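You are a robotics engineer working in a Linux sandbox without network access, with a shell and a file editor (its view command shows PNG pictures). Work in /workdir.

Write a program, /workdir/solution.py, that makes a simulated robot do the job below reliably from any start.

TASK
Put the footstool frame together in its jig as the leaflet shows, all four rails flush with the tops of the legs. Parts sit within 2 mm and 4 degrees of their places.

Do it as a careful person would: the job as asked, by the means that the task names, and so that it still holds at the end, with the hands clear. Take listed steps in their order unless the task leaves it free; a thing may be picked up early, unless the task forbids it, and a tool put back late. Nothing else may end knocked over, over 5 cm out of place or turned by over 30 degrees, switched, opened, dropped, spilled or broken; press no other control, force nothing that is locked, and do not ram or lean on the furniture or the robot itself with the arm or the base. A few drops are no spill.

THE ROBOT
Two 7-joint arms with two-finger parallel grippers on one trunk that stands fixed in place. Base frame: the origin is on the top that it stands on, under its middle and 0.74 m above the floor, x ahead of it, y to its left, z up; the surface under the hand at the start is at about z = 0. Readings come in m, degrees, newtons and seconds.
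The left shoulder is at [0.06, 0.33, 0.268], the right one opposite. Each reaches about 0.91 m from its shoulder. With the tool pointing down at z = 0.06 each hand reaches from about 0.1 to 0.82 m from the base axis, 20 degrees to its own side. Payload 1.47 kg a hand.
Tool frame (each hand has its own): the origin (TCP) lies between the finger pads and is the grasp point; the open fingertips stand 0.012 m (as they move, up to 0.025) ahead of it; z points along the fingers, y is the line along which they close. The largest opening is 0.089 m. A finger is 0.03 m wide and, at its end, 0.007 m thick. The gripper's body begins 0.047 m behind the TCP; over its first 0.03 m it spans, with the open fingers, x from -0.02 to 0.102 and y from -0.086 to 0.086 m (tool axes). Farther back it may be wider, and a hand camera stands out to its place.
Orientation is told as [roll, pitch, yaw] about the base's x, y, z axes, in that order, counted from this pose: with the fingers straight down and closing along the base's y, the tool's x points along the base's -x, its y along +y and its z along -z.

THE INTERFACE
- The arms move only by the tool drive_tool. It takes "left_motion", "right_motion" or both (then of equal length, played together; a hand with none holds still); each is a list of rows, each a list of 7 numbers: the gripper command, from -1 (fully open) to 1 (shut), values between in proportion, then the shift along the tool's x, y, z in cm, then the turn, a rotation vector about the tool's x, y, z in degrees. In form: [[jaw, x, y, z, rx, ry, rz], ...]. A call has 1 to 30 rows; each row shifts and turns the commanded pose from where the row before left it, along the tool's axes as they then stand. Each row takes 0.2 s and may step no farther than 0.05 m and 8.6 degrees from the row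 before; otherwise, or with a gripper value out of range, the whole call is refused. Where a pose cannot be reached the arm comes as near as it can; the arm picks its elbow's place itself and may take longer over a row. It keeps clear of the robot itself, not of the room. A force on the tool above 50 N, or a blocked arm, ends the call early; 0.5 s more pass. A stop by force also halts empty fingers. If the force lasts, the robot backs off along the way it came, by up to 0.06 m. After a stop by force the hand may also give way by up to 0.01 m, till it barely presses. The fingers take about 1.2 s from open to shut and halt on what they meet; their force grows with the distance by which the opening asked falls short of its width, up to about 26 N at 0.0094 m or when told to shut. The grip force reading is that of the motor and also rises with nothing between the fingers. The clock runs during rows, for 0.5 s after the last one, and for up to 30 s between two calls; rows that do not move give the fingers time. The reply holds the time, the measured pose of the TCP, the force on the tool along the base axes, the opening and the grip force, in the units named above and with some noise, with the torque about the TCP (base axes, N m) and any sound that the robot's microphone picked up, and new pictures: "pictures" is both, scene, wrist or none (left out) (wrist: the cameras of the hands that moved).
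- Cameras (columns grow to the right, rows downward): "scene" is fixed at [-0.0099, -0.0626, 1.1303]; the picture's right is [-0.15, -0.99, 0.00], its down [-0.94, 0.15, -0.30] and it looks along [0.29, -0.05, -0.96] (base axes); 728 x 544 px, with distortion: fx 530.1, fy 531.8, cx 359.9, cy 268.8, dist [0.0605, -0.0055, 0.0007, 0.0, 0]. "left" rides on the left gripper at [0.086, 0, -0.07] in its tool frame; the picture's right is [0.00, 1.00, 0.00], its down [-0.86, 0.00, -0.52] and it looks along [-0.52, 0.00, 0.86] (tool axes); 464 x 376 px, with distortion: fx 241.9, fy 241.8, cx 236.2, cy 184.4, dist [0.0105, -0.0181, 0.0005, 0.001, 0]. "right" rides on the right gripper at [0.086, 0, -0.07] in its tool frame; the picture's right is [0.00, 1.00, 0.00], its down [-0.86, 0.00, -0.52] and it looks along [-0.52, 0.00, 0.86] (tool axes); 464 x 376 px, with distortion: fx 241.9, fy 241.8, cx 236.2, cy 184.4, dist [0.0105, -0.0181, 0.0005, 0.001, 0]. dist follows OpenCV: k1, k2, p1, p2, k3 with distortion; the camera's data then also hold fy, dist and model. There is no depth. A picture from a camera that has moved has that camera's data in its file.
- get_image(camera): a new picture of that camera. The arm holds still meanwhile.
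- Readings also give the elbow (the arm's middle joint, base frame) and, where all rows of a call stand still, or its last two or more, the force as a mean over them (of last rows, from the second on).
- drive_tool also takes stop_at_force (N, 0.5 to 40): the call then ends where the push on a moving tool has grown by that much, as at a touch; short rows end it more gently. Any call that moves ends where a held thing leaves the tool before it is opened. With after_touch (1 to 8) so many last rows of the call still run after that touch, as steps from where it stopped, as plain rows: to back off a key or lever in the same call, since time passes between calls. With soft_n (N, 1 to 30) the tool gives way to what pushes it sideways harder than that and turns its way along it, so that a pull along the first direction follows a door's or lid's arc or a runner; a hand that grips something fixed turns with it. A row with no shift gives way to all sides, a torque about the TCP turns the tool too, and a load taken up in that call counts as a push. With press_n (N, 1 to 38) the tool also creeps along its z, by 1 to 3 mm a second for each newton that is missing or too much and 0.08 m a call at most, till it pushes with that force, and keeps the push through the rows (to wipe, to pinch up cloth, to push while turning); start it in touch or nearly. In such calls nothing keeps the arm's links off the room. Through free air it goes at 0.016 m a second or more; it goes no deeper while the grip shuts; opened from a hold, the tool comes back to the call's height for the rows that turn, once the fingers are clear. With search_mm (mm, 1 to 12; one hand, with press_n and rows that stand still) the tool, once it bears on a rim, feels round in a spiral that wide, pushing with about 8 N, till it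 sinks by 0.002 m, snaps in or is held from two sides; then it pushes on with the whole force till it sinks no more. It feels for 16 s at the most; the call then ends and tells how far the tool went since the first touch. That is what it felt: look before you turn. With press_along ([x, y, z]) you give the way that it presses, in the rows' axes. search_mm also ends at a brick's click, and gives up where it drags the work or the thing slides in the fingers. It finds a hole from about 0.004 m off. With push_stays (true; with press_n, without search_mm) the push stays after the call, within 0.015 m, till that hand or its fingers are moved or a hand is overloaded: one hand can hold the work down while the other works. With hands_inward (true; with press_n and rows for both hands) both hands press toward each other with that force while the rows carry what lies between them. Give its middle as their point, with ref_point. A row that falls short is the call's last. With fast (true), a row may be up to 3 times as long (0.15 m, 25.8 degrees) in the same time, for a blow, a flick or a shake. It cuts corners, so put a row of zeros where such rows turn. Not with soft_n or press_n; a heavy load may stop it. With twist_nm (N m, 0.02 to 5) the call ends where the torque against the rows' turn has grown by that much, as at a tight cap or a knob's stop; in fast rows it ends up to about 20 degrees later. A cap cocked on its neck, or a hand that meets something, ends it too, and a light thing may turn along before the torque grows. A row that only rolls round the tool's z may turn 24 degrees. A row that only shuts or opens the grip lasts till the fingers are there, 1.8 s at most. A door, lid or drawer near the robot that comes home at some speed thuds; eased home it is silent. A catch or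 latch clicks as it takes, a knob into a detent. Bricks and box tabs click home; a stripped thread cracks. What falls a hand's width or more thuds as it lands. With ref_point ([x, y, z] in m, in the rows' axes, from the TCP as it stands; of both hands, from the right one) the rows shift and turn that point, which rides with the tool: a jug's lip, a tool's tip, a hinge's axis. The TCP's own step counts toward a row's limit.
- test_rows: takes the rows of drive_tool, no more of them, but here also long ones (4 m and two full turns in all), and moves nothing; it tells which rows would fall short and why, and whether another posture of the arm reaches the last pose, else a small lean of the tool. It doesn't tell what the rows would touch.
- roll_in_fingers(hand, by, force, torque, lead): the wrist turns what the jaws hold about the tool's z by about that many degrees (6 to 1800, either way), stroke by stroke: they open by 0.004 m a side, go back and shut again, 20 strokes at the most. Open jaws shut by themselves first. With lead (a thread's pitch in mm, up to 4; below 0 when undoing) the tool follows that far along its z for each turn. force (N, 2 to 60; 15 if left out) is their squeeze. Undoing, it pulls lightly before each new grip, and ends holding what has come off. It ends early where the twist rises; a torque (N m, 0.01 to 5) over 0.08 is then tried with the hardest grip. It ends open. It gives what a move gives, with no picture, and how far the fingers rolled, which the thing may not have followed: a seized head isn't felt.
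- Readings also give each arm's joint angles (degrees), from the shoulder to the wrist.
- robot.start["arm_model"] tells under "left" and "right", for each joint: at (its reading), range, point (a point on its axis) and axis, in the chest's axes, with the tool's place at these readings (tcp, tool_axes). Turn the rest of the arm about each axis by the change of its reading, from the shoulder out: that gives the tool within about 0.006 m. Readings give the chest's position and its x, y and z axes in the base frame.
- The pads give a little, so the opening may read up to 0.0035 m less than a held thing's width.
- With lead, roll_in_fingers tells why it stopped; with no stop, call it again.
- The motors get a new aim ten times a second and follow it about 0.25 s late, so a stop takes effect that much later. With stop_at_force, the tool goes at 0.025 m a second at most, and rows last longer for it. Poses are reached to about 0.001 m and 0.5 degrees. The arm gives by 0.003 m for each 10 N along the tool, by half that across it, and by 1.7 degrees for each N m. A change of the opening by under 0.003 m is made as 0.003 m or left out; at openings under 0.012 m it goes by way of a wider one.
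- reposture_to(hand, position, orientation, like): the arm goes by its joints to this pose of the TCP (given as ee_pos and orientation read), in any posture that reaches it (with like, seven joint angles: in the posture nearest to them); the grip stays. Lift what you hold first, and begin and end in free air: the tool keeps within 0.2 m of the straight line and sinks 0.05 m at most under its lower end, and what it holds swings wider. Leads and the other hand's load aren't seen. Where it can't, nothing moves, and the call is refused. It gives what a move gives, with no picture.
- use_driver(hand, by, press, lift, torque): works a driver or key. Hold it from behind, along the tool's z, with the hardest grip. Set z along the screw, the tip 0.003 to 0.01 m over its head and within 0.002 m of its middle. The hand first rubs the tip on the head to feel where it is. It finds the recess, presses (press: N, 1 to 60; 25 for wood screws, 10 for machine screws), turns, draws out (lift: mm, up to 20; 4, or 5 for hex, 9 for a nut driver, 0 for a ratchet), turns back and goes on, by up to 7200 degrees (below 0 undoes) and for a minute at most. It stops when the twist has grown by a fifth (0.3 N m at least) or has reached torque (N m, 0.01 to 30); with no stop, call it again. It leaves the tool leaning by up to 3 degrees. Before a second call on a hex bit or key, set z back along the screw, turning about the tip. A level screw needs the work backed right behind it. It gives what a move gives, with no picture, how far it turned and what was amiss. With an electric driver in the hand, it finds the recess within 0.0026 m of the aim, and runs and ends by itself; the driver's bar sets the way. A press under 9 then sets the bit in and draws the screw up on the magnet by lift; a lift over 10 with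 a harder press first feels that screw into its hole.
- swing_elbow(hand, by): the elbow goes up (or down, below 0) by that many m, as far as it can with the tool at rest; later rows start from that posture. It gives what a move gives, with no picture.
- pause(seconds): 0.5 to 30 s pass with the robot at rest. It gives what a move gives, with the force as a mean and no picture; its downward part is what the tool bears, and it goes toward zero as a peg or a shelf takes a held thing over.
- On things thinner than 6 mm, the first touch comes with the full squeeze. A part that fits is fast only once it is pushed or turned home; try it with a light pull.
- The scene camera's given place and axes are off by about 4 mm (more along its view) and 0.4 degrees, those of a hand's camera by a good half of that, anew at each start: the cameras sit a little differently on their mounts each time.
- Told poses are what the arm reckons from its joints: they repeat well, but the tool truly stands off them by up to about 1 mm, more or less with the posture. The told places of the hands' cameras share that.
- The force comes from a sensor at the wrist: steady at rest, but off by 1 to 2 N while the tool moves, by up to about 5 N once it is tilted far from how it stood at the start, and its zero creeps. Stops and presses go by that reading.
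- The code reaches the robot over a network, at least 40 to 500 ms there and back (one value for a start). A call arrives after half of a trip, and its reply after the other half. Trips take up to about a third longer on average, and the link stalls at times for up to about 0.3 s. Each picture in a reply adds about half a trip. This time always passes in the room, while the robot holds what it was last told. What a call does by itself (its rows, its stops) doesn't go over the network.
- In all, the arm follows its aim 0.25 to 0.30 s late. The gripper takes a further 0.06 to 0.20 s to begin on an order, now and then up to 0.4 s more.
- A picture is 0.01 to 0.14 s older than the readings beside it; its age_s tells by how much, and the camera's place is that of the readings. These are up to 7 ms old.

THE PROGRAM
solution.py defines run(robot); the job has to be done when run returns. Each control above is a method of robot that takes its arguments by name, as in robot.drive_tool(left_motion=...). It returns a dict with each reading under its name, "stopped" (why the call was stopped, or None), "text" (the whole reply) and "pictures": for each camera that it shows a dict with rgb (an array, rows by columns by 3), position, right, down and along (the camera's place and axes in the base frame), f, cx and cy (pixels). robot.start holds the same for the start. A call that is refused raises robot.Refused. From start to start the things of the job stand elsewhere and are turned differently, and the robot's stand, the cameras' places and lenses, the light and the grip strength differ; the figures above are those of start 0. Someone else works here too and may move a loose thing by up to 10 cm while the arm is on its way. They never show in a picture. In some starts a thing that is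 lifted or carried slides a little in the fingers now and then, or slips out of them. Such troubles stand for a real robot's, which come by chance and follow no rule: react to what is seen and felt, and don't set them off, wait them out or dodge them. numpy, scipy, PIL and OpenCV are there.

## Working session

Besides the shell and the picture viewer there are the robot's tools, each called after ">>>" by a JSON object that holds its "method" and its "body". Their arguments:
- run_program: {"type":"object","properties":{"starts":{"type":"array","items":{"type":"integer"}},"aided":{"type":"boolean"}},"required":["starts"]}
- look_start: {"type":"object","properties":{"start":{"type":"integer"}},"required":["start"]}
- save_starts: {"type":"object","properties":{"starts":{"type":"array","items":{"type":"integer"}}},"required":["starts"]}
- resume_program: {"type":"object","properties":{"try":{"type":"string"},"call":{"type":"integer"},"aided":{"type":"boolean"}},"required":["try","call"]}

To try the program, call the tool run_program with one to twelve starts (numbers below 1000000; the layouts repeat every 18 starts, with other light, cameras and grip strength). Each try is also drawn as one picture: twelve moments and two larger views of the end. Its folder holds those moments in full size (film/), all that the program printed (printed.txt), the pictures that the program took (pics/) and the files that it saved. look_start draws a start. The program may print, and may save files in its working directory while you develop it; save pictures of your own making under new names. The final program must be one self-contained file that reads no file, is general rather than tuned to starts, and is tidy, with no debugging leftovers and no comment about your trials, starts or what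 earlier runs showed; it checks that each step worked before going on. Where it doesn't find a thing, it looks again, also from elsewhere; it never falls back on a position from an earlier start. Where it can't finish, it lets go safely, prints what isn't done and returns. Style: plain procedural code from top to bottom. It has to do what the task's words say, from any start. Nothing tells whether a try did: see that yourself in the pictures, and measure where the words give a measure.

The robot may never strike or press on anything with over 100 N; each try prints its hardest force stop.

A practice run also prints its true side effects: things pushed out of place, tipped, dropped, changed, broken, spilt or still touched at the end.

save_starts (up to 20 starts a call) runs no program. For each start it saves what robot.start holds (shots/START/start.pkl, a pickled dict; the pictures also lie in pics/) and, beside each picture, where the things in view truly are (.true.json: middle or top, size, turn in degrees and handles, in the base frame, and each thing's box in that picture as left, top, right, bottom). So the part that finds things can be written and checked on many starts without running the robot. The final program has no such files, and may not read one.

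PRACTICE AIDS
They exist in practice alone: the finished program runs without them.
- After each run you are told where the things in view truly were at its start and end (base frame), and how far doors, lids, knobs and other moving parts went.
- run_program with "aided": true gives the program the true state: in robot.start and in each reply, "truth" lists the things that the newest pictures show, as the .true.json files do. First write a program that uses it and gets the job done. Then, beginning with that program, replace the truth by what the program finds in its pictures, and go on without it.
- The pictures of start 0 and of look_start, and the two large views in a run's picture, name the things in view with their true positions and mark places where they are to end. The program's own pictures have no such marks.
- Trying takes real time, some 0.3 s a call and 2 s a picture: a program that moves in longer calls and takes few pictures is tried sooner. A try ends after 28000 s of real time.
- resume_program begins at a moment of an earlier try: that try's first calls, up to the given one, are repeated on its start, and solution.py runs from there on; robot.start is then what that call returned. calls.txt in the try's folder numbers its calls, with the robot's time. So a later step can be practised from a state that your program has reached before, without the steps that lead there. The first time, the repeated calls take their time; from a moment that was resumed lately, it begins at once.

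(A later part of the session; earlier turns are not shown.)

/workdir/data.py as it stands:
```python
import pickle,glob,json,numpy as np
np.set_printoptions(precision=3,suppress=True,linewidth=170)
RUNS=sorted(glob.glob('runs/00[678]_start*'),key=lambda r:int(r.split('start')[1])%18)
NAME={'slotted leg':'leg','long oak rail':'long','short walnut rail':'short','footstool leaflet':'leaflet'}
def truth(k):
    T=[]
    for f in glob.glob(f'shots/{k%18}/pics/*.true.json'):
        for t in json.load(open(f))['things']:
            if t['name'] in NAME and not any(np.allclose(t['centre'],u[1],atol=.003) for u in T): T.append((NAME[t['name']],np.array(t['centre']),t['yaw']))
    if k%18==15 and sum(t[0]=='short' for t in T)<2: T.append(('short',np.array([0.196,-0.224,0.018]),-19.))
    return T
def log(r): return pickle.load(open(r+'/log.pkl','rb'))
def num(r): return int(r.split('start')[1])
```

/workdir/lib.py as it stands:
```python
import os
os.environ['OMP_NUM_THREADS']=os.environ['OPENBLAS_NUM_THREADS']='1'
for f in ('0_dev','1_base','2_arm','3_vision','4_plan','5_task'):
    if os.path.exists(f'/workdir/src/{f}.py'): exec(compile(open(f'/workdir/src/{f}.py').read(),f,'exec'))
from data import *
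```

```bash
cd /workdir && grep -E "remeasure|locate|lower" runs/012_start0/printed.txt | cut -c1-200 | sed -n 20,100p; awk -F'[][|]' '$2>560 && $2<700' runs/012_start0/printed.txt | grep remeasure
```

```text
[215|317] locate [ 0.81 -0.17  0.31  0.07 -0.03  0.05] 0.92 317
[215|317] remeasure leg (74.8 105.3 86.9 | 0.04 -0.00 0.04) 0.9 117
[246|364] locate [ 0.38 -0.4   0.22  0.03 -0.01  0.  ] 0.93 166
[251|371] lower 8.0 -> -0.3 [ 0.3 -0.4 -1.6] [0.07, 0.03, 0.0]
[252|373] lower 5.0 -> -0.3 [ 0.2 -0.4 -1.6] [0.06, 0.0, 0.0]
[255|376] lower 6.0 -> 3.5 [0.  0.  0.1] [0.08, -0.05, 0.0]
[262|385] locate [ 0.46 -0.79  0.49 -0.06 -0.04 -0.09] 0.89 458
[262|385] remeasure leg (-75.2 -104.9 86.9 | -0.00 0.04 -0.11) 0.92 111
[295|431] locate [ 0.29 -0.27  0.89 -0.01 -0.01 -0.06] 0.76 95
[300|438] lower 8.0 -> 2.8 [-0.2 -0.2 -1.8] [0.11, -0.01, 0.0]
[305|445] lower 8.1 -> 0.4 [-0.8  0.7 -1.5] [0.21, 0.04, 0.03]
[306|448] lower 5.1 -> 0.8 [-0.2 -0.2 -1.6] [0.1, 0.0, -0.01]
[308|450] lower 6.1 -> 3.4 [-1.1 -0.3 -0.6] [0.08, 0.03, 0.01]
[316|460] locate [ 0.06 -0.36  1.19 -0.03 -0.08 -0.01] 0.77 289
[316|460] remeasure leg (-75.3 105.3 86.9 | -0.00 -0.01 -90.33) 0.9 110
[350|510] locate [ 0.75 -0.89 -0.34 -0.07  0.02  0.06] 0.76 338
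[350|510] remeasure leg (75.1 105.4 86.9 | 0.03 0.02 -0.19) 0.82 35
[355|517] lower 8.0 -> -0.4 [ 0.4 -0.8 -0.8] [0.14, 0.01, 0.03]
[359|523] lower 26.9 -> 0.4 [ 0.6 -0.9 -0.8] [0.18, 0.02, 0.03]
[361|526] lower 6.1 -> 3.2 [ 0.1 -0.7  0.4] [0.06, 0.01, -0.01]
[369|537] locate [ 0.35 -0.56 -0.31 -0.05  0.04  0.08] 0.8 512
[369|537] remeasure leg (75.5 105.4 86.8 | 0.03 0.05 -0.21) 0.91 60
[369|537] remeasure leg (74.8 -105.1 86.9 | 0.02 0.06 0.13) 0.97 96
[369|537] remeasure long (74.7 0.7 144.1 | 0.01 0.04 89.89) 0.93 102
[408|586] locate [-0.02 -0.32  0.69  0.03  0.04  0.02] 0.79 303
[408|586] remeasure leg (-75.5 -104.9 86.8 | -0.00 0.02 0.02) 0.81 43
[413|592] lower 8.0 -> 0.3 [ 0.  -0.3 -1. ] [0.01, 0.0, -0.05]
[416|597] lower 27.0 -> 0.4 [-0.1 -0.4 -1.2] [0.01, -0.03, -0.04]
[419|599] lower 6.1 -> 3.0 [-0.2  0.2  0.1] [-0.04, -0.02, -0.06]
[426|607] locate [ 0.46 -0.2   0.36  0.04 -0.01 -0.03] 0.84 536
[426|607] remeasure leg (-75.2 105.4 86.9 | 0.00 -0.03 -90.59) 0.95 96
[426|607] remeasure leg (-75.6 -104.9 86.7 | 0.01 0.03 0.29) 0.91 74
[426|607] remeasure long (-75.3 -0.8 144.0 | 0.01 -0.05 89.90) 0.87 100
[457|646] locate [ 1.   -0.23 -0.53 -0.    0.    0.03] 0.89 405
[457|646] remeasure leg (74.5 -105.0 86.9 | 0.00 0.05 -0.05) 0.89 39
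[457|646] remeasure long (74.7 0.7 144.1 | 0.03 0.04 89.93) 0.94 82
[463|653] lower 8.0 -> 0.2 [ 0.2 -0.5 -0.5] [0.03, 0.03, -0.01]
[464|655] lower 9.0 -> -0.6 [ 0.7 -0.4 -0.6] [0.05, 0.08, -0.02]
[466|657] locate [ 1.12 -0.1  -0.4   0.   -0.02 -0.  ] 0.89 289
[466|657] remeasure leg (74.5 -105.0 86.9 | 0.02 0.06 0.07) 0.93 61
[466|657] remeasure long (74.6 0.5 144.1 | 0.07 0.03 89.93) 0.91 61
[470|662] lower 8.0 -> 3.4 [ 0.4 -0.8  0.1] [0.13, 0.1, 0.0]
[474|668] lower 8.0 -> 3.5 [ 0.3 -0.8 -0.1] [0.11, 0.1, 0.0]
[478|676] lower 7.9 -> 3.9 [ 0.7 -1.1 -0.8] [0.08, 0.05, 0.0]
[481|679] locate [ 1.05  0.03 -0.45  0.02  0.01  0.04] 0.91 293
[481|679] remeasure leg (74.5 -105.0 86.8 | 0.03 0.07 0.20) 0.96 62
[481|679] remeasure long (74.6 0.5 144.0 | 0.10 0.03 89.91) 0.87 62
[484|684] lower 8.0 -> 4.7 [ 1.  -0.6  0. ] [0.08, 0.18, -0.1]
[488|690] lower 8.1 -> 5.6 [ 0.5 -0.7  0.3] [0.09, 0.13, -0.08]
[491|695] lower 8.0 -> 6.1 [ 0.2 -1.   0.2] [0.1, 0.12, -0.01]
[493|699] locate [ 0.66  0.22 -0.28  0.03  0.03  0.08] 0.83 290
[493|699] remeasure leg (74.2 -104.4 86.7 | -0.07 0.11 0.29) 0.95 61
[493|699] remeasure long (74.6 0.4 144.0 | 0.11 0.02 89.93) 0.94 62
[497|702] lower 8.0 -> 4.7 [ 0.5 -0.5  0.8] [0.09, 0.21, -0.09]
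[500|707] lower 7.9 -> 4.7 [ 0.2 -0.7 -0.3] [0.06, 0.09, -0.03]
[505|713] lower 8.0 -> 5.0 [ 0.9 -1.2  0.1] [0.13, 0.25, -0.05]
[507|717] locate [ 0.9  -0.42 -0.72 -0.05  0.07  0.04] 0.89 291
[507|717] remeasure leg (74.2 -104.5 86.7 | -0.04 0.10 0.46) 0.94 62
[507|717] remeasure long (74.5 0.7 144.0 | 0.13 0.01 89.97) 0.95 62
[510|721] lower 8.0 -> 5.2 [ 0.5 -0.7  0.7] [0.08, 0.21, -0.05]
[514|727] lower 8.0 -> 5.7 [ 0.4 -1.1  0.7] [0.08, 0.2, -0.02]
[518|733] lower 7.9 -> 5.2 [ 1.  -0.5  0.7] [0.1, 0.25, -0.06]
[520|738] locate [ 0.95 -0.4  -0.72 -0.07  0.07  0.01] 0.89 290
[520|738] remeasure leg (74.3 -104.6 86.8 | -0.01 0.09 0.38) 0.98 59
[520|738] remeasure long (74.5 0.8 143.9 | 0.14 -0.00 89.99) 0.93 62
[523|744] lower 8.1 -> 5.4 [ 0.3 -0.6 -0.1] [0.08, 0.12, -0.07]
[527|750] lower 8.0 -> 6.0 [ 0.9 -0.3  0.2] [0.1, 0.21, -0.11]
[530|757] lower 8.0 -> 5.9 [0.5 0.1 0.5] [0.11, 0.18, -0.06]
[532|762] locate [ 0.56 -0.58 -0.48 -0.06  0.05  0.03] 0.87 284
[532|762] remeasure leg (74.3 -104.6 86.8 | 0.01 0.07 0.23) 0.94 59
[532|762] remeasure long (74.4 0.4 144.0 | 0.16 0.00 90.06) 0.95 62
[536|770] lower 8.1 -> 5.5 [ 0.4 -0.4  0.7] [0.06, 0.21, -0.05]
[539|776] lower 8.0 -> 5.4 [0.4 0.2 0.2] [0.05, 0.09, -0.03]
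[543|782] lower 8.0 -> 5.6 [0.  0.4 0.4] [0.07, 0.17, -0.08]
[545|787] locate [ 0.59 -0.43 -0.57 -0.04  0.06  0.01] 0.85 290
[545|787] remeasure leg (74.3 -104.7 86.8 | 0.03 0.06 0.32) 0.95 60
[545|787] remeasure long (74.4 -0.2 144.0 | 0.18 0.01 90.13) 0.96 63
[548|792] lower 8.0 -> 5.3 [ 0.6 -0.4  0.2] [0.06, 0.07, -0.07]
[552|798] lower 8.0 -> 5.3 [0.3 0.5 0.2] [0.11, 0.17, -0.05]
[556|805] lower 8.0 -> 5.3 [ 0.5 -0.6  0.3] [0.1, 0.22, 0.0]
[558|811] locate [ 0.39 -0.29 -0.48 -0.06  0.1   0.03] 0.92 293
[679|945] remeasure leg (75.2 105.2 87.1 | -0.01 0.14 -0.16) 0.92 899
[679|945] remeasure leg (-75.1 105.0 87.0 | -0.02 0.03 -90.12) 0.89 912
[679|945] remeasure leg (-74.7 -105.1 87.0 | 0.08 0.00 0.30) 0.88 674
[679|945] remeasure leg (75.1 -104.9 87.1 | 0.07 0.15 0.12) 0.9 810
[679|945] remeasure long (-74.5 -2.7 144.4 | 0.03 -0.02 90.07) 0.91 1126
[679|945] remeasure long (75.3 -1.2 144.4 | 0.16 0.01 90.17) 0.9 1073
[679|945] remeasure short (0.1 -104.9 144.0 | -0.00 0.01 0.03) 0.15 609
[679|946] remeasure short (-0.1 104.6 143.9 | 0.01 0.00 -0.04) 0.15 733
```

```bash
cd /workdir && grep -v -E "elbow|not arrived|lower|locate|recheck|remeasure|hub" runs/012_start1/printed.txt | cut -c1-200 | sed -n 10,110p
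```

```text
[95|152] found short (203.2 -464.7 18.4 | -0.00 -0.00 28.44) 0.82
[95|159] MOVE right leg (237.4 263.2 75.6 | 0.00 0.00 78.47) (0.0 0.0 50.0 | 180.00 0.00 -90.00) 2.3 0.06 []
[138|199] gripped 0.04 28.6 (-0.6 0.1 49.9 | 179.73 -0.07 -90.20) 0.87 [-0.2  0.   0.1]
[148|218] grip (-0.3 0.0 0.3 | -0.04 0.25 0.02) 0.73 slid (-0.3 0.0 0.3 | -0.04 0.25 0.02) 0.73
[148|218]    grip now (-0.6 0.2 50.0 | 179.67 -0.11 -90.20) 0.75
[154|225] TAP leg 0.013999999999999999 0 (0.1 0.3 16.2 | -0.11 0.08 -0.01) [-0.07, 0.01, 0.02] (0.1 0.2 8.7 | -0.11 0.08 -0.01) False -0.2 [-0.05, -0.01, 0.01]
[166|243] MOVE right leg (344.1 222.2 75.3 | -0.00 -0.02 42.88) (0.0 0.0 50.0 | 180.00 0.00 -0.00) 2.4 0.06 []
[188|265] gripped 0.04 28.3 (-0.2 0.2 50.4 | 179.79 0.35 0.00) 0.8 [ 0.5 -0.1  0.3]
[192|271] FAILED
[192|271] DROPPED right leg (343.9 222.0 304.5 | -179.90 0.20 42.40) t: 192.0
left_ee_pos: [0.294, 0.465, 0.4203]
left_orientation: [0.0, 0.2, -150.0]
left_wrist_force: [0.4, 0.4, 0.0]
left_wrist_torque: [-0.07, 0.06, 0.0]
left_gripper_width: 0.0888
left_grip_force: 0.0
left_joint angles: [-24.0, -36.6, -3.5, 117.2, -2.2, 99.2, 2.9]
right_ee_pos: [0.3439, 0.222, 0.3045]
right_orientation: [-0.1, -0.2, -137.6]
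right_wrist_force: [0.1, 0.3, -0.3]
right_wrist_torque: [-0.06, 0.01, 0.0]
right_gripper_width: 0.0
right_grip_force: 13.0
right_joint angles: [48.3, 33.7, 24.2, 60.2, -12.9, 88.6, 26.7]
right joints allow a turn about the tool's z of: [160.0, -210.0]
chest position: [0.0001, 0.0001, 0.268]
chest axes: [[1.0, 0.0, 0.0], [0.0, 1.0, 0.0], [0.0, 0.0, 1.0]]
heard: thud
stopped in row 6 (right hand): the held thing left the tool; the commanded pose is now the measured one
[284|385] found leg (170.7 296.2 75.6 | 0.01 0.01 34.90) 0.85
[284|385] found leg (345.4 294.3 75.5 | 0.01 0.01 46.21) 0.74
[284|385] found leg (346.0 223.4 75.4 | -0.00 0.00 42.86) 0.73
[284|389] found long (291.0 -182.2 18.1 | 0.00 -0.01 177.30) 0.89
[284|389] found long (470.2 -278.2 17.9 | -0.01 -0.02 170.77) 0.86
[284|393] found short (288.5 -344.1 18.2 | -0.00 -0.01 2.58) 0.83
[284|393] found short (203.1 -464.7 18.4 | -0.00 -0.00 28.41) 0.8
[284|398] MOVE right leg (346.0 223.4 75.4 | -0.00 0.00 42.86) (0.0 0.0 50.0 | 180.00 0.00 90.00) 2.5 0.06 []
[321|431] gripped 0.04 27.7 (-1.1 -0.0 49.7 | -179.80 -0.26 90.23) 0.7 [-0.2  0.4  0. ]
[344|469] FAILED
[344|469] DROPPED right leg (404.5 105.6 218.6 | 179.80 0.10 90.30) t: 344.2
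left_ee_pos: [0.2946, 0.4652, 0.4196]
left_orientation: [0.1, 0.0, -149.9]
left_wrist_force: [0.2, 0.3, -0.2]
left_wrist_torque: [-0.06, 0.04, 0.0]
left_gripper_width: 0.0888
left_grip_force: 0.1
left_joint angles: [0.3, -39.1, -17.2, 116.7, -10.9, 100.8, 14.8]
right_ee_pos: [0.4045, 0.1056, 0.2186]
right_orientation: [0.2, -0.1, -89.7]
right_wrist_force: [0.1, 0.6, -0.1]
right_wrist_torque: [-0.1, 0.01, 0.0]
right_gripper_width: 0.0
right_grip_force: 13.0
right_joint angles: [53.4, 16.7, -1.9, 97.3, 0.3, 66.0, -38.8]
right joints allow a turn about the tool's z of: [220.0, -140.0]
chest position: [0.0001, 0.0001, 0.268]
chest axes: [[1.0, 0.0, 0.0], [0.0, 1.0, 0.0], [0.0, 0.0, 1.0]]
heard: thud
stopped in row 4 (right hand): the held thing left the tool; the commanded pose is now the measured one
[436|582] found leg (170.8 296.4 75.7 | 0.01 0.00 34.88) 0.86
[436|582] found leg (345.5 294.5 75.6 | 0.01 0.00 46.36) 0.81
[436|588] found long (291.0 -182.1 18.1 | 0.00 -0.01 177.29) 0.89
[436|588] found long (470.2 -278.2 17.8 | -0.00 -0.01 170.75) 0.85
[436|594] found short (288.4 -344.0 18.2 | -0.00 -0.01 2.56) 0.84
[436|594] found short (203.1 -464.7 18.3 | -0.00 -0.00 28.38) 0.8
[436|596] MOVE left leg (345.5 294.5 75.6 | 0.01 0.00 46.36) (0.0 0.0 50.0 | 180.00 0.00 -90.00) 2.2 0.06 []
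[472|624] gripped 0.04 27.7 (-0.3 0.3 49.2 | 179.91 0.07 -89.98) 0.9 [0.5 0.3 0.1]
[484|644] grip (0.0 0.1 -0.0 | -0.01 0.13 0.03) 0.94 slid (0.0 0.1 -0.0 | -0.01 0.13 0.03) 0.94
[484|644]    grip now (-0.2 0.4 49.2 | 179.83 0.06 -89.96) 0.94
[490|650] TAP leg 0.013999999999999999 0 (-0.1 -0.4 16.5 | -0.09 0.20 -0.01) [-0.02, 0.0, 0.0] (-0.3 -0.0 8.8 | -0.09 0.20 0.09) False 0.6 [0.0, -0.02, 0.0]
[502|662] MOVE left leg (169.9 296.2 75.7 | 0.00 0.01 34.49) (0.0 0.0 53.1 | -180.00 15.00 -90.00) 7.4 0.06 []
[520|679] gripped 0.04 27.3 (13.4 0.4 50.7 | 164.90 -0.08 -89.83) 0.91 [-0.4 -0.1 -0.1]
[530|693] grip (-0.1 0.1 0.1 | -0.03 0.11 0.02) 0.79 slid (-0.1 0.1 0.1 | -0.03 0.11 0.02) 0.79
[530|693]    grip now (13.4 0.4 50.7 | 164.86 -0.11 -89.80) 0.76
[536|699] TAP leg 0.013999999999999999 0 (0.5 0.7 15.8 | 0.09 0.08 0.04) [-0.04, -0.02, -0.01] (0.2 0.5 7.8 | 0.09 0.08 0.04) False 0.4 [-0.03, 0.06, -0.01]
[547|711] MOVE right long (470.2 -278.2 17.8 | -0.00 -0.01 170.75) (-40.0 0.0 12.9 | 180.00 0.00 180.00) 3.6 0.032 []
  1.000e-01] [0.0001 0.0777]
[572|735] gripped 0.0119 27.7 (-40.1 0.0 13.2 | 179.79 0.08 -179.96) 0.87 [0.  0.1 1.1]
[583|752] grip (0.3 0.0 0.0 | -0.00 0.59 -0.02) 0.86 slid (0.3 0.0 0.3 | -0.00 0.84 -0.02) 0.86
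[583|752]    grip now (-39.9 0.1 13.2 | 179.79 0.07 -179.96) 0.83
[589|761] TAP long 0.036 0 (0.6 0.2 37.8 | -0.05 0.11 0.07) [0.02, -0.05, 0.02] (-0.1 0.1 30.5 | -0.05 0.11 0.07) False -0.2 [0.0, -0.03, 0.0]
[603|781] MOVE left long (291.0 -182.1 18.1 | 0.00 -0.01 177.29) (-55.0 0.0 12.9 | 180.00 0.00 180.00) 5.9 0.023 []
[630|807] gripped 0.0119 27.5 (-55.2 0.4 12.6 | -179.96 -0.06 -179.95) 0.89 [-0.1  0.2  0.6]
[641|824] grip (-0.0 -0.0 0.4 | 0.00 1.03 -0.02) 0.54 slid (-1.6 -0.0 0.8 | -0.00 4.03 -0.01) 0.8
[641|824]    grip now (-55.8 0.4 17.2 | -179.96 -4.08 -179.96) 0.8
[646|831] TAP long 0.036 0 (0.2 0.2 37.7 | 0.22 0.03 -0.00) [-0.04, 0.04, 0.01] (-0.3 0.1 29.5 | 0.22 0.03 -0.00) False -0.1 [-0.07, -0.03, 0.01]
[661|851] MOVE right short (287.8 -345.8 18.4 | -0.01 0.02 2.53) (28.0 -0.0 15.9 | 180.00 15.00 -0.00) 5.4 0.032 []
[686|878] gripped 0.0119 27.9 (-22.9 -0.2 22.5 | 179.87 14.97 0.08) 0.68 [-0.5  0.2  0. ]
[696|893] grip (-0.1 0.1 -0.3 | -0.00 -0.65 -0.01) 0.85 slid (0.1 0.1 0.3 | 0.00 -0.08 -0.05) 0.82
[696|893]    grip now (-22.8 -0.0 22.5 | 179.87 14.94 0.03) 0.78
[701|902] TAP short 0.036 0 (-0.3 0.3 37.7 | 0.15 -0.00 -0.30) [-0.03, -0.07, 0.03] (-0.0 -0.2 30.0 | 0.15 -0.00 -0.20) False 0.3 [-0.04, -0.04, 0.06]
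[704|908] grip (-0.1 0.1 0.5 | 0.00 -0.04 -0.05) 0.83 slid (-0.1 0.1 0.6 | 0.00 0.00 -0.05) 0.82
[704|908]    grip now (-22.9 0.1 22.5 | 179.87 14.90 -0.03) 0.76
[708|915] TAP short 0.018 0 (-0.2 -0.3 20.3 | 0.15 0.03 0.07) [-0.04, -0.07, 0.06] (0.0 -0.3 12.2 | 0.15 0.03 0.07) False 0.0 [-0.08, -0.07, 0.07]
[721|931] MOVE right short (202.2 -465.6 18.3 | -0.00 -0.00 28.43) (28.0 -0.0 15.9 | 180.00 15.00 -0.00) 7.1 0.032 []
[740|952] gripped 0.0119 28.3 (-23.4 0.1 23.3 | -179.94 15.00 0.04) 0.82 [-0.6  0.1 -0.1]
[744|956] FAILED
[744|956] DROPPED right short (226.1 -451.3 90.1 | 179.80 15.00 28.30) t: 744.1
left_ee_pos: [0.2927, 0.4656, 0.4192]
left_orientation: [0.2, 0.4, -149.9]
left_wrist_force: [0.1, 0.0, 0.0]
```

```bash
cd /workdir && grep -E "MOVE|DROPPED|FAILED|found|heard|gripped|meet|out of reach" runs/012_start1/printed.txt | cut -c1-200 | sed -n 38,110p; echo ======;  grep -E "MOVE|DROPPED|FAILED|found|heard|gripped|meet|out of reach" runs/012_start2/printed.txt | cut -c1-200 | head -90
```

```text
[547|711] MOVE right long (470.2 -278.2 17.8 | -0.00 -0.01 170.75) (-40.0 0.0 12.9 | 180.00 0.00 180.00) 3.6 0.032 []
[572|735] gripped 0.0119 27.7 (-40.1 0.0 13.2 | 179.79 0.08 -179.96) 0.87 [0.  0.1 1.1]
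[603|781] MOVE left long (291.0 -182.1 18.1 | 0.00 -0.01 177.29) (-55.0 0.0 12.9 | 180.00 0.00 180.00) 5.9 0.023 []
[630|807] gripped 0.0119 27.5 (-55.2 0.4 12.6 | -179.96 -0.06 -179.95) 0.89 [-0.1  0.2  0.6]
[661|851] MOVE right short (287.8 -345.8 18.4 | -0.01 0.02 2.53) (28.0 -0.0 15.9 | 180.00 15.00 -0.00) 5.4 0.032 []
[686|878] gripped 0.0119 27.9 (-22.9 -0.2 22.5 | 179.87 14.97 0.08) 0.68 [-0.5  0.2  0. ]
[721|931] MOVE right short (202.2 -465.6 18.3 | -0.00 -0.00 28.43) (28.0 -0.0 15.9 | 180.00 15.00 -0.00) 7.1 0.032 []
[740|952] gripped 0.0119 28.3 (-23.4 0.1 23.3 | -179.94 15.00 0.04) 0.82 [-0.6  0.1 -0.1]
[744|956] FAILED
[744|956] DROPPED right short (226.1 -451.3 90.1 | 179.80 15.00 28.30) t: 744.1
[836|1067] found short (217.7 -483.8 6.0 | 90.00 -0.00 26.56) 0.81
[836|1072] MOVE right short (217.7 -483.8 6.0 | 90.00 -0.00 26.56) (58.0 24.4 0.0 | 90.00 0.00 -15.00) 6.7 0.055999999999999994 ['pass']
[864|1099] gripped 0.0359 28.4 (-50.1 0.0 39.2 | -89.94 15.04 0.17) 0.73 [-0.7  0.2 -0.1]
[872|1113] FAILED
[872|1113] DROPPED right short (297.5 -145.7 316.2 | 150.20 14.40 76.10) t: 872.3
heard: thud
[963|1220] found short (285.7 -242.7 6.5 | 90.00 0.01 54.92) 0.45
[963|1234] MOVE left short (285.7 -242.7 6.5 | 90.00 0.01 54.92) (29.0 21.3 0.0 | 90.00 0.00 -0.00) 4.8 0.055999999999999994 ['pass']
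[994|1259] FAILED
[1086|1360] found short (285.8 -241.7 6.6 | 90.00 0.01 54.91) 0.46
[1086|1371] MOVE left short (285.8 -241.7 6.6 | 90.00 0.01 54.91) (29.0 21.3 0.0 | 90.00 0.00 -0.00) 4.8 0.055999999999999994 ['pass']
[1112|1401] FAILED
[1208|1542] found short (289.9 -245.9 6.7 | 90.00 0.00 51.82) 0.42
[1208|1557] MOVE left short (289.9 -245.9 6.7 | 90.00 0.00 51.82) (29.0 21.3 0.0 | 90.00 0.00 -0.00) 4.7 0.055999999999999994 ['pass']
[1240|1593] FAILED
[1337|1739] found short (285.8 -242.3 6.3 | 90.00 0.00 54.61) 0.43
[1337|1749] MOVE left short (285.8 -242.3 6.3 | 90.00 0.00 54.61) (29.0 21.3 0.0 | 90.00 0.00 -0.00) 4.8 0.055999999999999994 ['pass']
[1373|1794] FAILED
[1468|1927] found short (285.9 -242.2 6.3 | 90.00 0.00 55.08) 0.45
[1468|1942] MOVE left short (285.9 -242.2 6.3 | 90.00 0.00 55.08) (29.0 21.3 0.0 | 90.00 0.00 -0.00) 4.8 0.055999999999999994 ['pass']
[1501|1970] FAILED
[1682|2183] found short (286.6 -241.9 6.9 | 90.00 0.01 54.80) 0.49
[1682|2194] MOVE left short (286.6 -241.9 6.9 | 90.00 0.01 54.80) (29.0 21.3 0.0 | 90.00 0.00 -0.00) 4.7 0.055999999999999994 ['pass']
[1713|2222] FAILED
======
[88|133] found leg (90.0 80.8 75.1 | 0.00 0.00 49.10) 0.83
[88|133] found leg (150.2 -75.4 74.9 | -0.00 -0.01 44.43) 0.83
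[88|133] found leg (255.7 69.4 75.6 | -0.00 -0.02 43.81) 0.82
[88|133] found leg (454.5 194.8 75.7 | -0.00 -0.00 -2.88) 0.74
[88|143] found long (334.5 -339.4 17.8 | 0.00 -0.02 -0.21) 0.9
[88|143] found long (339.4 -406.5 17.6 | -0.00 0.02 175.67) 0.88
[88|146] found short (364.6 -470.3 17.5 | -0.00 -0.01 6.52) 0.91
[88|146] found short (353.8 -641.7 17.7 | 0.00 0.00 137.13) 0.85
[88|162] MOVE right leg (255.7 69.4 75.6 | -0.00 -0.02 43.81) (0.0 0.0 50.0 | 180.00 0.00 -0.00) 1.6 0.06 []
[132|204] gripped 0.0399 26.7 (-0.9 -0.2 49.7 | -179.95 0.04 0.02) 0.75 [0.1 0.1 0.1]
[139|214] FAILED
[139|214] DROPPED right leg (407.2 -252.8 306.1 | 180.00 0.30 0.00) t: 139.0
heard: thud
[222|319] found leg (90.1 80.8 75.1 | 0.01 -0.01 49.11) 0.84
[222|319] found leg (150.1 -75.4 74.8 | 0.00 -0.01 44.47) 0.81
[222|319] found leg (454.6 194.7 75.7 | 0.00 -0.01 -2.78) 0.73
[222|319] found leg (394.4 -395.4 20.0 | 14.84 90.00 -37.69) 0.45
[222|323] found long (578.0 712.2 18.1 | -180.00 0.00 151.62) 0.43
[222|327] found short (353.9 -641.5 17.7 | 0.00 0.00 137.10) 0.85
[222|327] found short (366.6 -487.2 5.3 | 90.00 -0.01 4.87) 0.85
[308|429] found leg (150.1 -75.5 75.0 | 0.01 -0.01 44.93) 0.85
[308|429] found leg (90.2 80.5 75.4 | -0.00 -0.02 49.42) 0.84
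[308|429] found leg (454.6 194.4 75.6 | -0.00 0.00 -2.94) 0.73
[308|429] found leg (393.7 -389.2 20.4 | -62.19 90.00 -114.05) 0.44
[308|441] found short (366.3 -487.5 5.2 | 90.00 -0.01 4.94) 0.85
[308|441] found short (353.8 -641.9 17.6 | 0.00 0.01 137.11) 0.84
[308|447] MOVE right leg (454.6 194.4 75.6 | -0.00 0.00 -2.94) (0.0 0.0 50.0 | 180.00 0.00 90.00) 1.7 0.06 []
[350|487] gripped 0.0399 26.8 (-0.5 -0.2 49.4 | -179.87 -0.06 90.27) 0.82 [-0.3  0.3  0.4]
[377|534] MOVE left leg (150.1 -75.5 75.0 | 0.01 -0.01 44.93) (0.0 0.0 50.0 | 180.00 0.00 -90.00) 1.7 0.06 []
[404|564] gripped 0.0399 26.7 (-0.1 -1.1 50.4 | -179.90 -0.01 -90.20) 0.85 [-0.1  0.   0.6]
[436|610] MOVE left leg (90.1 80.9 75.1 | 0.01 -0.04 49.26) (0.0 0.0 50.0 | 180.00 0.00 -0.00) 3.8 0.06 []
[458|633] gripped 0.0399 26.6 (-0.7 -0.8 51.1 | 179.45 0.12 0.01) 0.95 [0.2 0.2 0.3]
[487|675] MOVE right leg (393.7 -389.2 20.4 | -62.19 90.00 -114.05) (-18.3 0.0 0.0 | 180.00 -60.00 -0.00) 3.3 0.06 ['spot']
[504|689] FAILED
[589|780] found leg (395.4 -385.1 20.0 | -76.24 90.00 -127.36) 0.53
[589|783] found long (535.1 736.3 18.0 | -180.00 -0.00 152.10) 0.42
[589|785] found short (353.8 -641.6 17.6 | 0.00 0.00 137.10) 0.85
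[589|785] found short (366.4 -487.1 5.3 | 90.00 -0.01 4.84) 0.85
[672|872] found leg (393.8 -392.2 20.7 | 29.70 90.00 -22.71) 0.43
[672|887] found short (366.2 -487.4 5.3 | 90.00 -0.01 4.94) 0.85
[672|887] found short (353.8 -641.7 17.8 | -0.00 0.01 137.09) 0.82
[672|890] MOVE right leg (393.8 -392.2 20.7 | 29.70 90.00 -22.71) (-18.3 0.0 0.0 | 180.00 -60.00 -0.00) 3.3 0.06 ['spot']
[704|914] FAILED
[787|1006] found leg (394.4 -395.6 20.0 | 130.92 90.00 78.30) 0.46
[787|1012] found long (559.1 722.6 18.1 | -180.00 -0.00 152.01) 0.4
[787|1018] found short (354.0 -641.9 17.7 | 0.00 0.00 137.07) 0.86
[787|1018] found short (366.6 -487.5 5.4 | 90.00 -0.01 4.97) 0.83
[879|1125] found leg (394.0 -389.5 20.4 | -134.14 90.00 174.17) 0.43
[879|1139] found short (353.8 -641.8 17.9 | 0.00 0.01 137.12) 0.87
[879|1139] found short (366.3 -487.6 5.4 | 90.00 -0.01 4.98) 0.82
[879|1142] MOVE right leg (394.0 -389.5 20.4 | -134.14 90.00 174.17) (-18.3 0.0 0.0 | 180.00 -60.00 -0.00) 3.3 0.06 ['spot']
[909|1168] FAILED
[992|1264] found leg (395.7 -385.7 20.1 | -97.84 90.00 -148.79) 0.5
[992|1268] found long (561.6 721.2 18.1 | 0.00 0.00 151.65) 0.44
[992|1272] found short (353.9 -641.8 17.8 | 0.00 0.00 137.08) 0.84
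[992|1272] found short (366.3 -487.3 5.4 | 90.00 -0.01 4.95) 0.83
[1081|1363] found leg (394.0 -389.4 20.6 | 3.39 90.00 -48.30) 0.45
[1081|1378] found short (353.8 -642.0 17.7 | -0.00 0.01 137.12) 0.86
[1081|1378] found short (366.2 -487.5 5.3 | 90.00 -0.01 5.04) 0.83
[1081|1382] MOVE right leg (394.0 -389.4 20.6 | 3.39 90.00 -48.30) (-18.3 0.0 0.0 | 180.00 -60.00 -0.00) 3.3 0.06 ['spot']
[1114|1416] FAILED
[1199|1540] found leg (395.5 -385.3 20.0 | -88.62 90.00 -139.77) 0.5
[1199|1545] found long (562.3 720.9 18.1 | -180.00 -0.00 152.12) 0.45
[1199|1551] found short (353.8 -641.8 17.6 | 0.00 0.00 137.16) 0.84
[1199|1551] found short (366.4 -487.4 5.2 | 90.00 -0.01 4.91) 0.82
[1288|1687] found leg (393.9 -389.3 20.6 | 14.24 90.00 -37.42) 0.42
[1288|1701] found short (353.7 -642.0 17.7 | -0.00 0.01 137.16) 0.87
[1288|1701] found short (366.3 -487.6 5.2 | 90.00 -0.01 4.98) 0.85
[1288|1704] MOVE right leg (393.9 -389.3 20.6 | 14.24 90.00 -37.42) (-18.3 0.0 0.0 | 180.00 -60.00 -0.00) 3.3 0.06 ['spot']
[1317|1737] FAILED
[1401|1863] found leg (395.6 -385.3 20.1 | -96.52 90.00 -147.67) 0.52
[1401|1868] found long (542.5 731.9 18.0 | -180.00 0.00 152.14) 0.4
[1401|1872] found short (353.8 -641.7 17.6 | 0.00 0.00 137.09) 0.85
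[1401|1872] found short (366.4 -487.4 5.3 | 90.00 -0.01 4.91) 0.83
[1488|1979] found leg (393.1 -392.2 20.6 | 46.52 89.99 -5.27) 0.43
[1488|1992] found short (353.8 -641.6 17.8 | -0.00 0.01 137.10) 0.85
[1488|1992] found short (366.2 -487.5 5.3 | 90.00 -0.01 4.96) 0.83
[1488|1995] MOVE right leg (393.1 -392.2 20.6 | 46.52 89.99 -5.27) (-18.3 0.0 0.0 | 180.00 -60.00 -0.00) 3.3 0.06 ['spot']
[1517|2017] FAILED
[1604|2118] found leg (394.0 -394.8 20.0 | 43.31 90.00 -9.24) 0.47
[1604|2122] found long (543.8 731.2 18.1 | -180.00 -0.00 152.07) 0.44
[1604|2127] found short (353.7 -641.5 17.6 | 0.00 0.00 137.18) 0.85
[1604|2127] found short (366.3 -487.3 5.2 | 90.00 -0.00 4.94) 0.85
[1690|2226] found leg (393.4 -391.9 20.7 | 28.05 90.00 -24.56) 0.43
[1690|2244] found short (366.2 -487.4 5.3 | 90.00 -0.01 5.00) 0.86
[1690|2244] found short (353.8 -641.8 17.6 | 0.00 0.01 137.15) 0.85
[1690|2247] MOVE right leg (393.4 -391.9 20.7 | 28.05 90.00 -24.56) (-18.3 0.0 0.0 | 180.00 -60.00 -0.00) 3.3 0.06 ['spot']
[1723|2272] FAILED
[1807|2364] found leg (395.6 -385.9 20.2 | -93.66 90.00 -144.65) 0.49
[1807|2368] found long (560.2 722.9 18.0 | -180.00 0.00 152.09) 0.43
```

View /workdir/runs/012_start1/film.png

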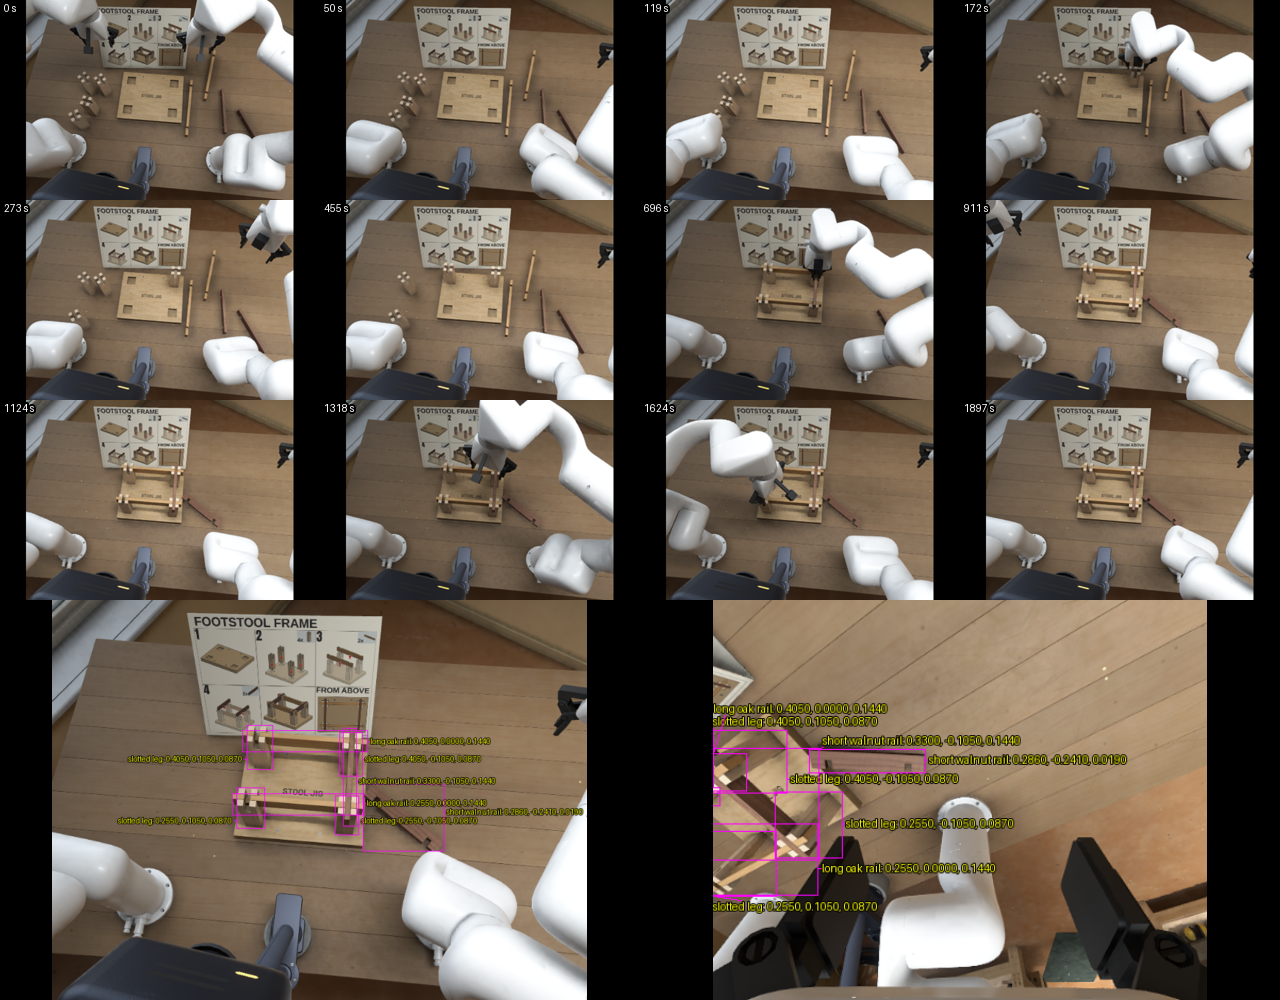

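View /workdir/runs/012_start2/film.png

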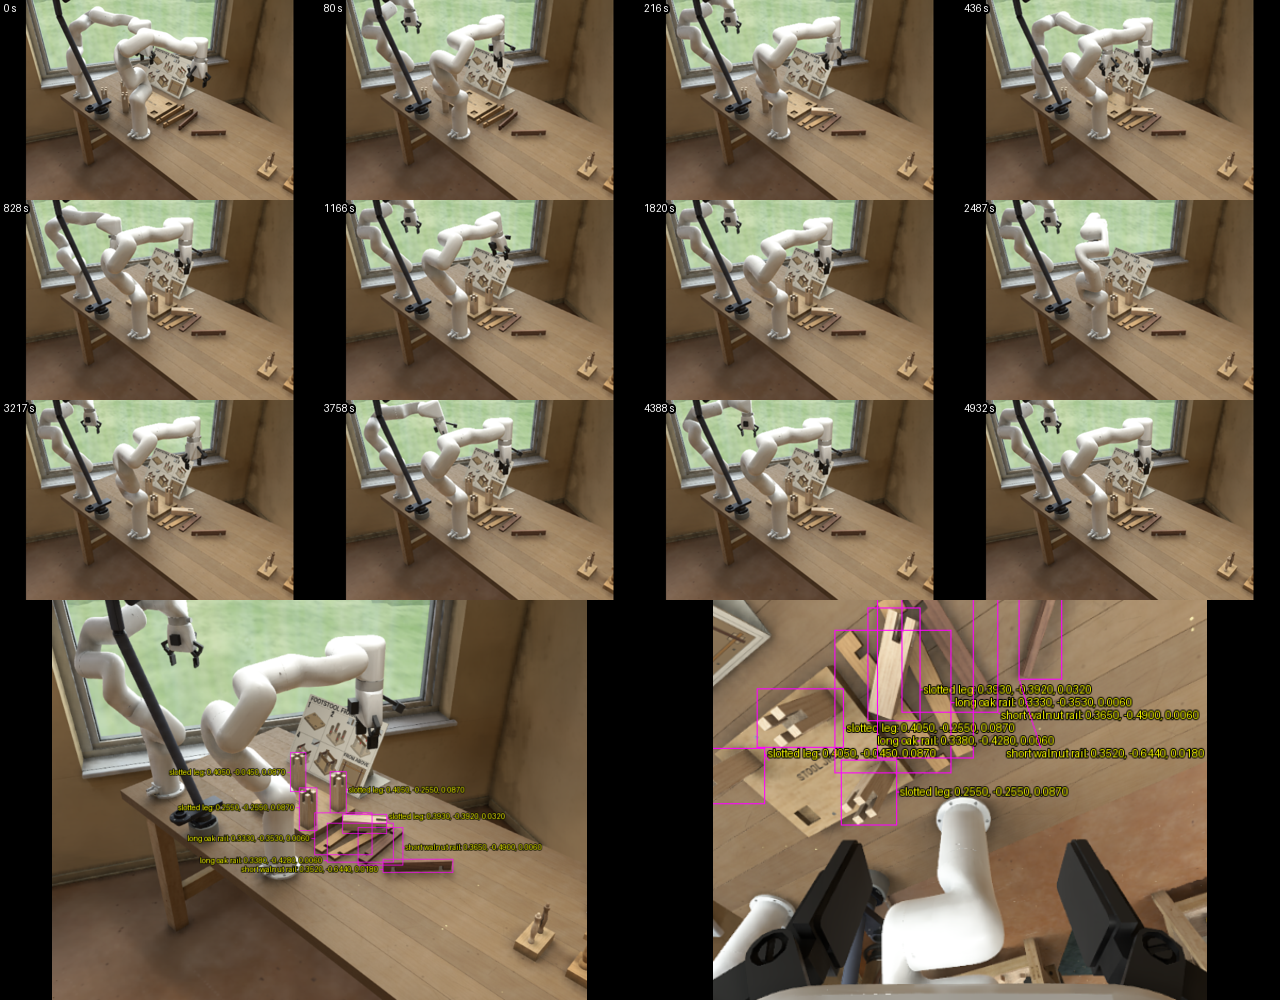

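```bash
cd /workdir && cp solution.py tmp/solution_012.py && awk '$2>456 && $2<476' runs/012_start0/calls.txt; cat > d3.py <<'EOF'
from lib import *
import sys
L=log('runs/012_start0')
ims=[]
for e in L:
    t=e['reading']['t']
    if e['tag'] in('seat','seated') and 360<t<500:
        print(e['tag'],t,e['hand']); ims.append(e['picture']['rgb'])
from PIL import Image
W=np.vstack([np.hstack(ims[0:3]),np.hstack(ims[3:6])])
Image.fromarray(W).save('tmp/a.png')
EOF
python d3.py
```

```text
325 456.3 s swing_elbow
326 457.4 s pause
327 457.5 s get_image
328 458.9 s drive_tool
329 460.2 s drive_tool
330 462.8 s drive_tool
331 464.5 s drive_tool
332 465.6 s pause
333 465.7 s get_image
334 466.8 s drive_tool
335 469.5 s drive_tool
336 470.6 s drive_tool
337 471.4 s drive_tool
338 474.2 s drive_tool
339 475.3 s drive_tool
seated 368.7 right
seat 407.6 left
seated 426.3 left
seat 457.4 right
seat 465.6 right
seat 480.6 right
seat 493.3 right
```

View /workdir/tmp/a.png

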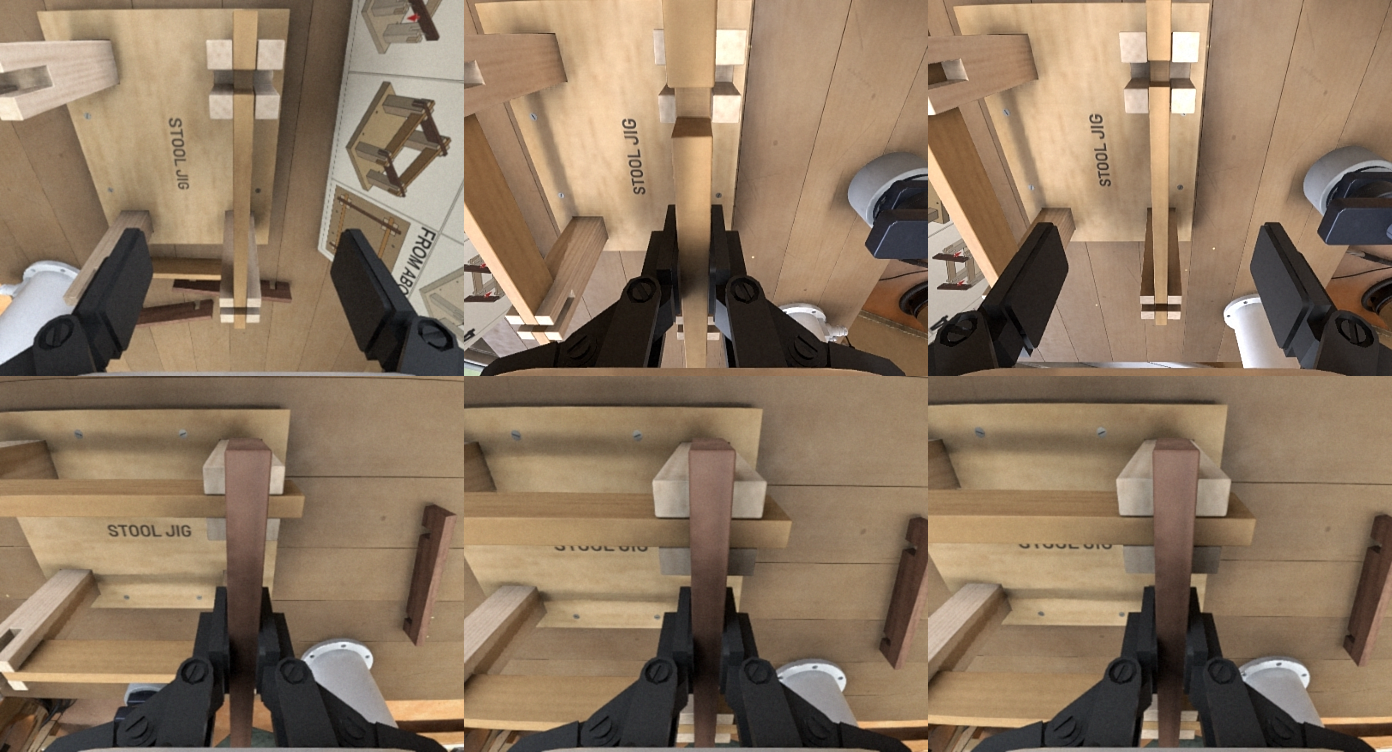

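```bash
cd /workdir && cat > solution.py <<'EOF'
import numpy as np
def run(robot):
    H='right'
    def p(tag, r):
        print(tag, np.round(np.array(r[H+'_ee_pos'])*1000,1), r[H+'_orientation'], r[H+'_wrist_force'], r[H+'_wrist_torque'], r[H+'_gripper_width'], r['stopped'], r['t'])
    p('start', robot.start)
    z0=robot.start[H+'_ee_pos'][2]
    for i in range(26):
        r = robot.drive_tool(right_motion=[[1,0,0,0.1,0,0,0]])
        p('step%d'%i, r)
        if r[H+'_wrist_force'][2] > 22: break
    robot.get_image(camera=H)
EOF
```

```text
(no output)
```

>>> {"method": "resume_program", "body": {"try": "012_start0", "call": 334}}

```text
start 0: the program ran to its end; ended at 489 s after 27 calls; force stops 0; side effects: stool short is still touched; picture: runs/013_start0/film.png
truly, at the start (base frame, m): slotted leg middle [0.321, 0.193, 0.075], turned 25.0 degrees; slotted leg middle [0.153, 0.176, 0.075], turned -66.0 degrees; slotted leg middle [0.362, 0.371, 0.075], turned 124.0 degrees; slotted leg middle [0.237, 0.368, 0.075], turned -40.0 degrees; long oak rail middle [0.287, -0.263, 0.018], turned -2.0 degrees; short walnut rail middle [0.395, -0.315, 0.018], turned 171.0 degrees; long oak rail middle [0.36, -0.545, 0.018], turned 179.0 degrees; short walnut rail middle [0.249, -0.406, 0.018], turned -167.0 degrees; footstool leaflet middle [0.62, -0.015, 0.133], turned -86.0 degrees
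truly, at the end (base frame, m): slotted leg middle [0.405, -0.154, 0.087], turned 0.0 degrees; slotted leg middle [0.255, -0.155, 0.087], turned -90.0 degrees; slotted leg middle [0.405, 0.056, 0.087], turned 90.0 degrees; slotted leg middle [0.255, 0.055, 0.087], turned 180.0 degrees; long oak rail middle [0.255, -0.05, 0.144], turned -90.0 degrees; short walnut rail middle [0.33, -0.154, 0.144], turned -180.0 degrees; long oak rail middle [0.405, -0.049, 0.144], turned -90.0 degrees; short walnut rail middle [0.249, -0.406, 0.018], turned -167.0 degrees; footstool leaflet middle [0.62, -0.015, 0.133], turned -86.0 degrees
step2 [ 356.8 -155.3  173.8] [-0.1, -0.3, -179.6] [0.2, -0.6, -0.6] [0.1, 0.01, 0.0] 0.012 None 469.4
step3 [ 356.4 -155.1  172.4] [-0.1, -0.3, -179.6] [0.7, -0.2, -0.7] [0.04, 0.09, 0.0] 0.012 None 470.2
step4 [ 356.5 -155.1  171.8] [-0.1, -0.5, -179.6] [0.7, -0.7, 0.8] [0.09, 0.17, 0.02] 0.012 None 471.1
step5 [ 356.4 -155.1  171.3] [-0.1, -0.7, -179.6] [0.5, -1.0, 1.6] [0.12, 0.26, 0.0] 0.012 None 471.9
step6 [ 356.5 -155.2  171.1] [-0.1, -0.8, -179.6] [0.8, -1.1, 2.2] [0.14, 0.33, 0.0] 0.012 None 472.7
step7 [ 356.7 -155.3  170.2] [-0.1, -0.9, -179.6] [0.9, -1.1, 3.1] [0.13, 0.45, 0.0] 0.012 None 473.6
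step8 [ 356.9 -155.1  169.4] [-0.1, -1.0, -179.6] [0.7, -1.3, 3.4] [0.11, 0.45, 0.01] 0.012 None 474.4
step9 [ 357.  -155.1  168.3] [-0.1, -1.0, -179.6] [0.5, -1.4, 3.5] [0.13, 0.45, 0.01] 0.012 None 475.3
step10 [ 356.2 -155.1  165.6] [0.0, -0.7, -179.6] [1.8, 0.2, -1.6] [0.1, 0.09, -0.08] 0.012 None 476.1
step11 [ 356.4 -155.3  165. ] [-0.1, -0.3, -179.6] [0.7, -0.8, -0.4] [0.12, 0.04, -0.03] 0.012 None 477.0
step12 [ 356.5 -155.2  163.7] [0.0, -0.4, -179.6] [0.6, -0.5, -0.5] [0.07, 0.05, -0.03] 0.012 None 477.8
step13 [ 356.7 -155.3  162.6] [0.0, -0.4, -179.6] [0.5, -0.5, -0.5] [0.07, 0.04, -0.03] 0.012 None 478.6
step14 [ 356.7 -155.   161.2] [0.0, -0.3, -179.6] [0.6, -0.5, -0.7] [0.08, 0.05, -0.03] 0.012 None 479.5
step15 [ 356.7 -155.   161.1] [-0.1, -0.3, -179.6] [0.5, -0.6, -0.7] [0.09, 0.06, -0.02] 0.012 None 480.3
step16 [ 356.7 -155.3  159.9] [0.0, -0.4, -179.6] [0.5, -0.9, -0.7] [0.12, 0.04, -0.02] 0.012 None 481.2
step17 [ 356.7 -155.3  158.8] [0.0, -0.3, -179.6] [0.6, -0.6, -0.6] [0.09, 0.04, -0.02] 0.012 None 482.1
step18 [ 356.4 -155.2  157.5] [0.0, -0.3, -179.6] [0.5, -0.5, -0.6] [0.11, 0.02, -0.03] 0.012 None 482.9
step19 [ 356.6 -155.2  157.1] [-0.1, -0.1, -179.6] [0.1, -0.5, 1.1] [0.02, -0.09, -0.02] 0.012 None 483.7
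step20 [ 356.7 -155.2  157. ] [0.0, 0.0, -179.6] [0.0, -0.7, 2.2] [0.01, -0.13, -0.03] 0.012 None 484.6
step21 [ 356.7 -155.2  156.9] [0.0, 0.3, -179.6] [0.4, -1.3, 3.4] [0.01, -0.23, -0.02] 0.012 None 485.4
step22 [ 357.4 -155.   156. ] [-0.1, 0.4, -179.7] [-0.3, -1.5, 5.0] [0.02, -0.3, -0.04] 0.012 None 486.3
step23 [ 357.2 -154.9  155.6] [0.0, 0.4, -179.7] [-0.6, -1.8, 5.6] [-0.01, -0.29, -0.04] 0.012 None 487.1
step24 [ 357.  -154.7  155.4] [0.0, 0.3, -179.6] [-1.8, -2.4, 7.8] [0.0, -0.26, -0.03] 0.012 None 488.0
step25 [ 356.8 -154.6  155.1] [0.0, 0.3, -179.6] [-1.7, -2.5, 8.1] [-0.02, -0.25, -0.03] 0.012 None 488.8
```

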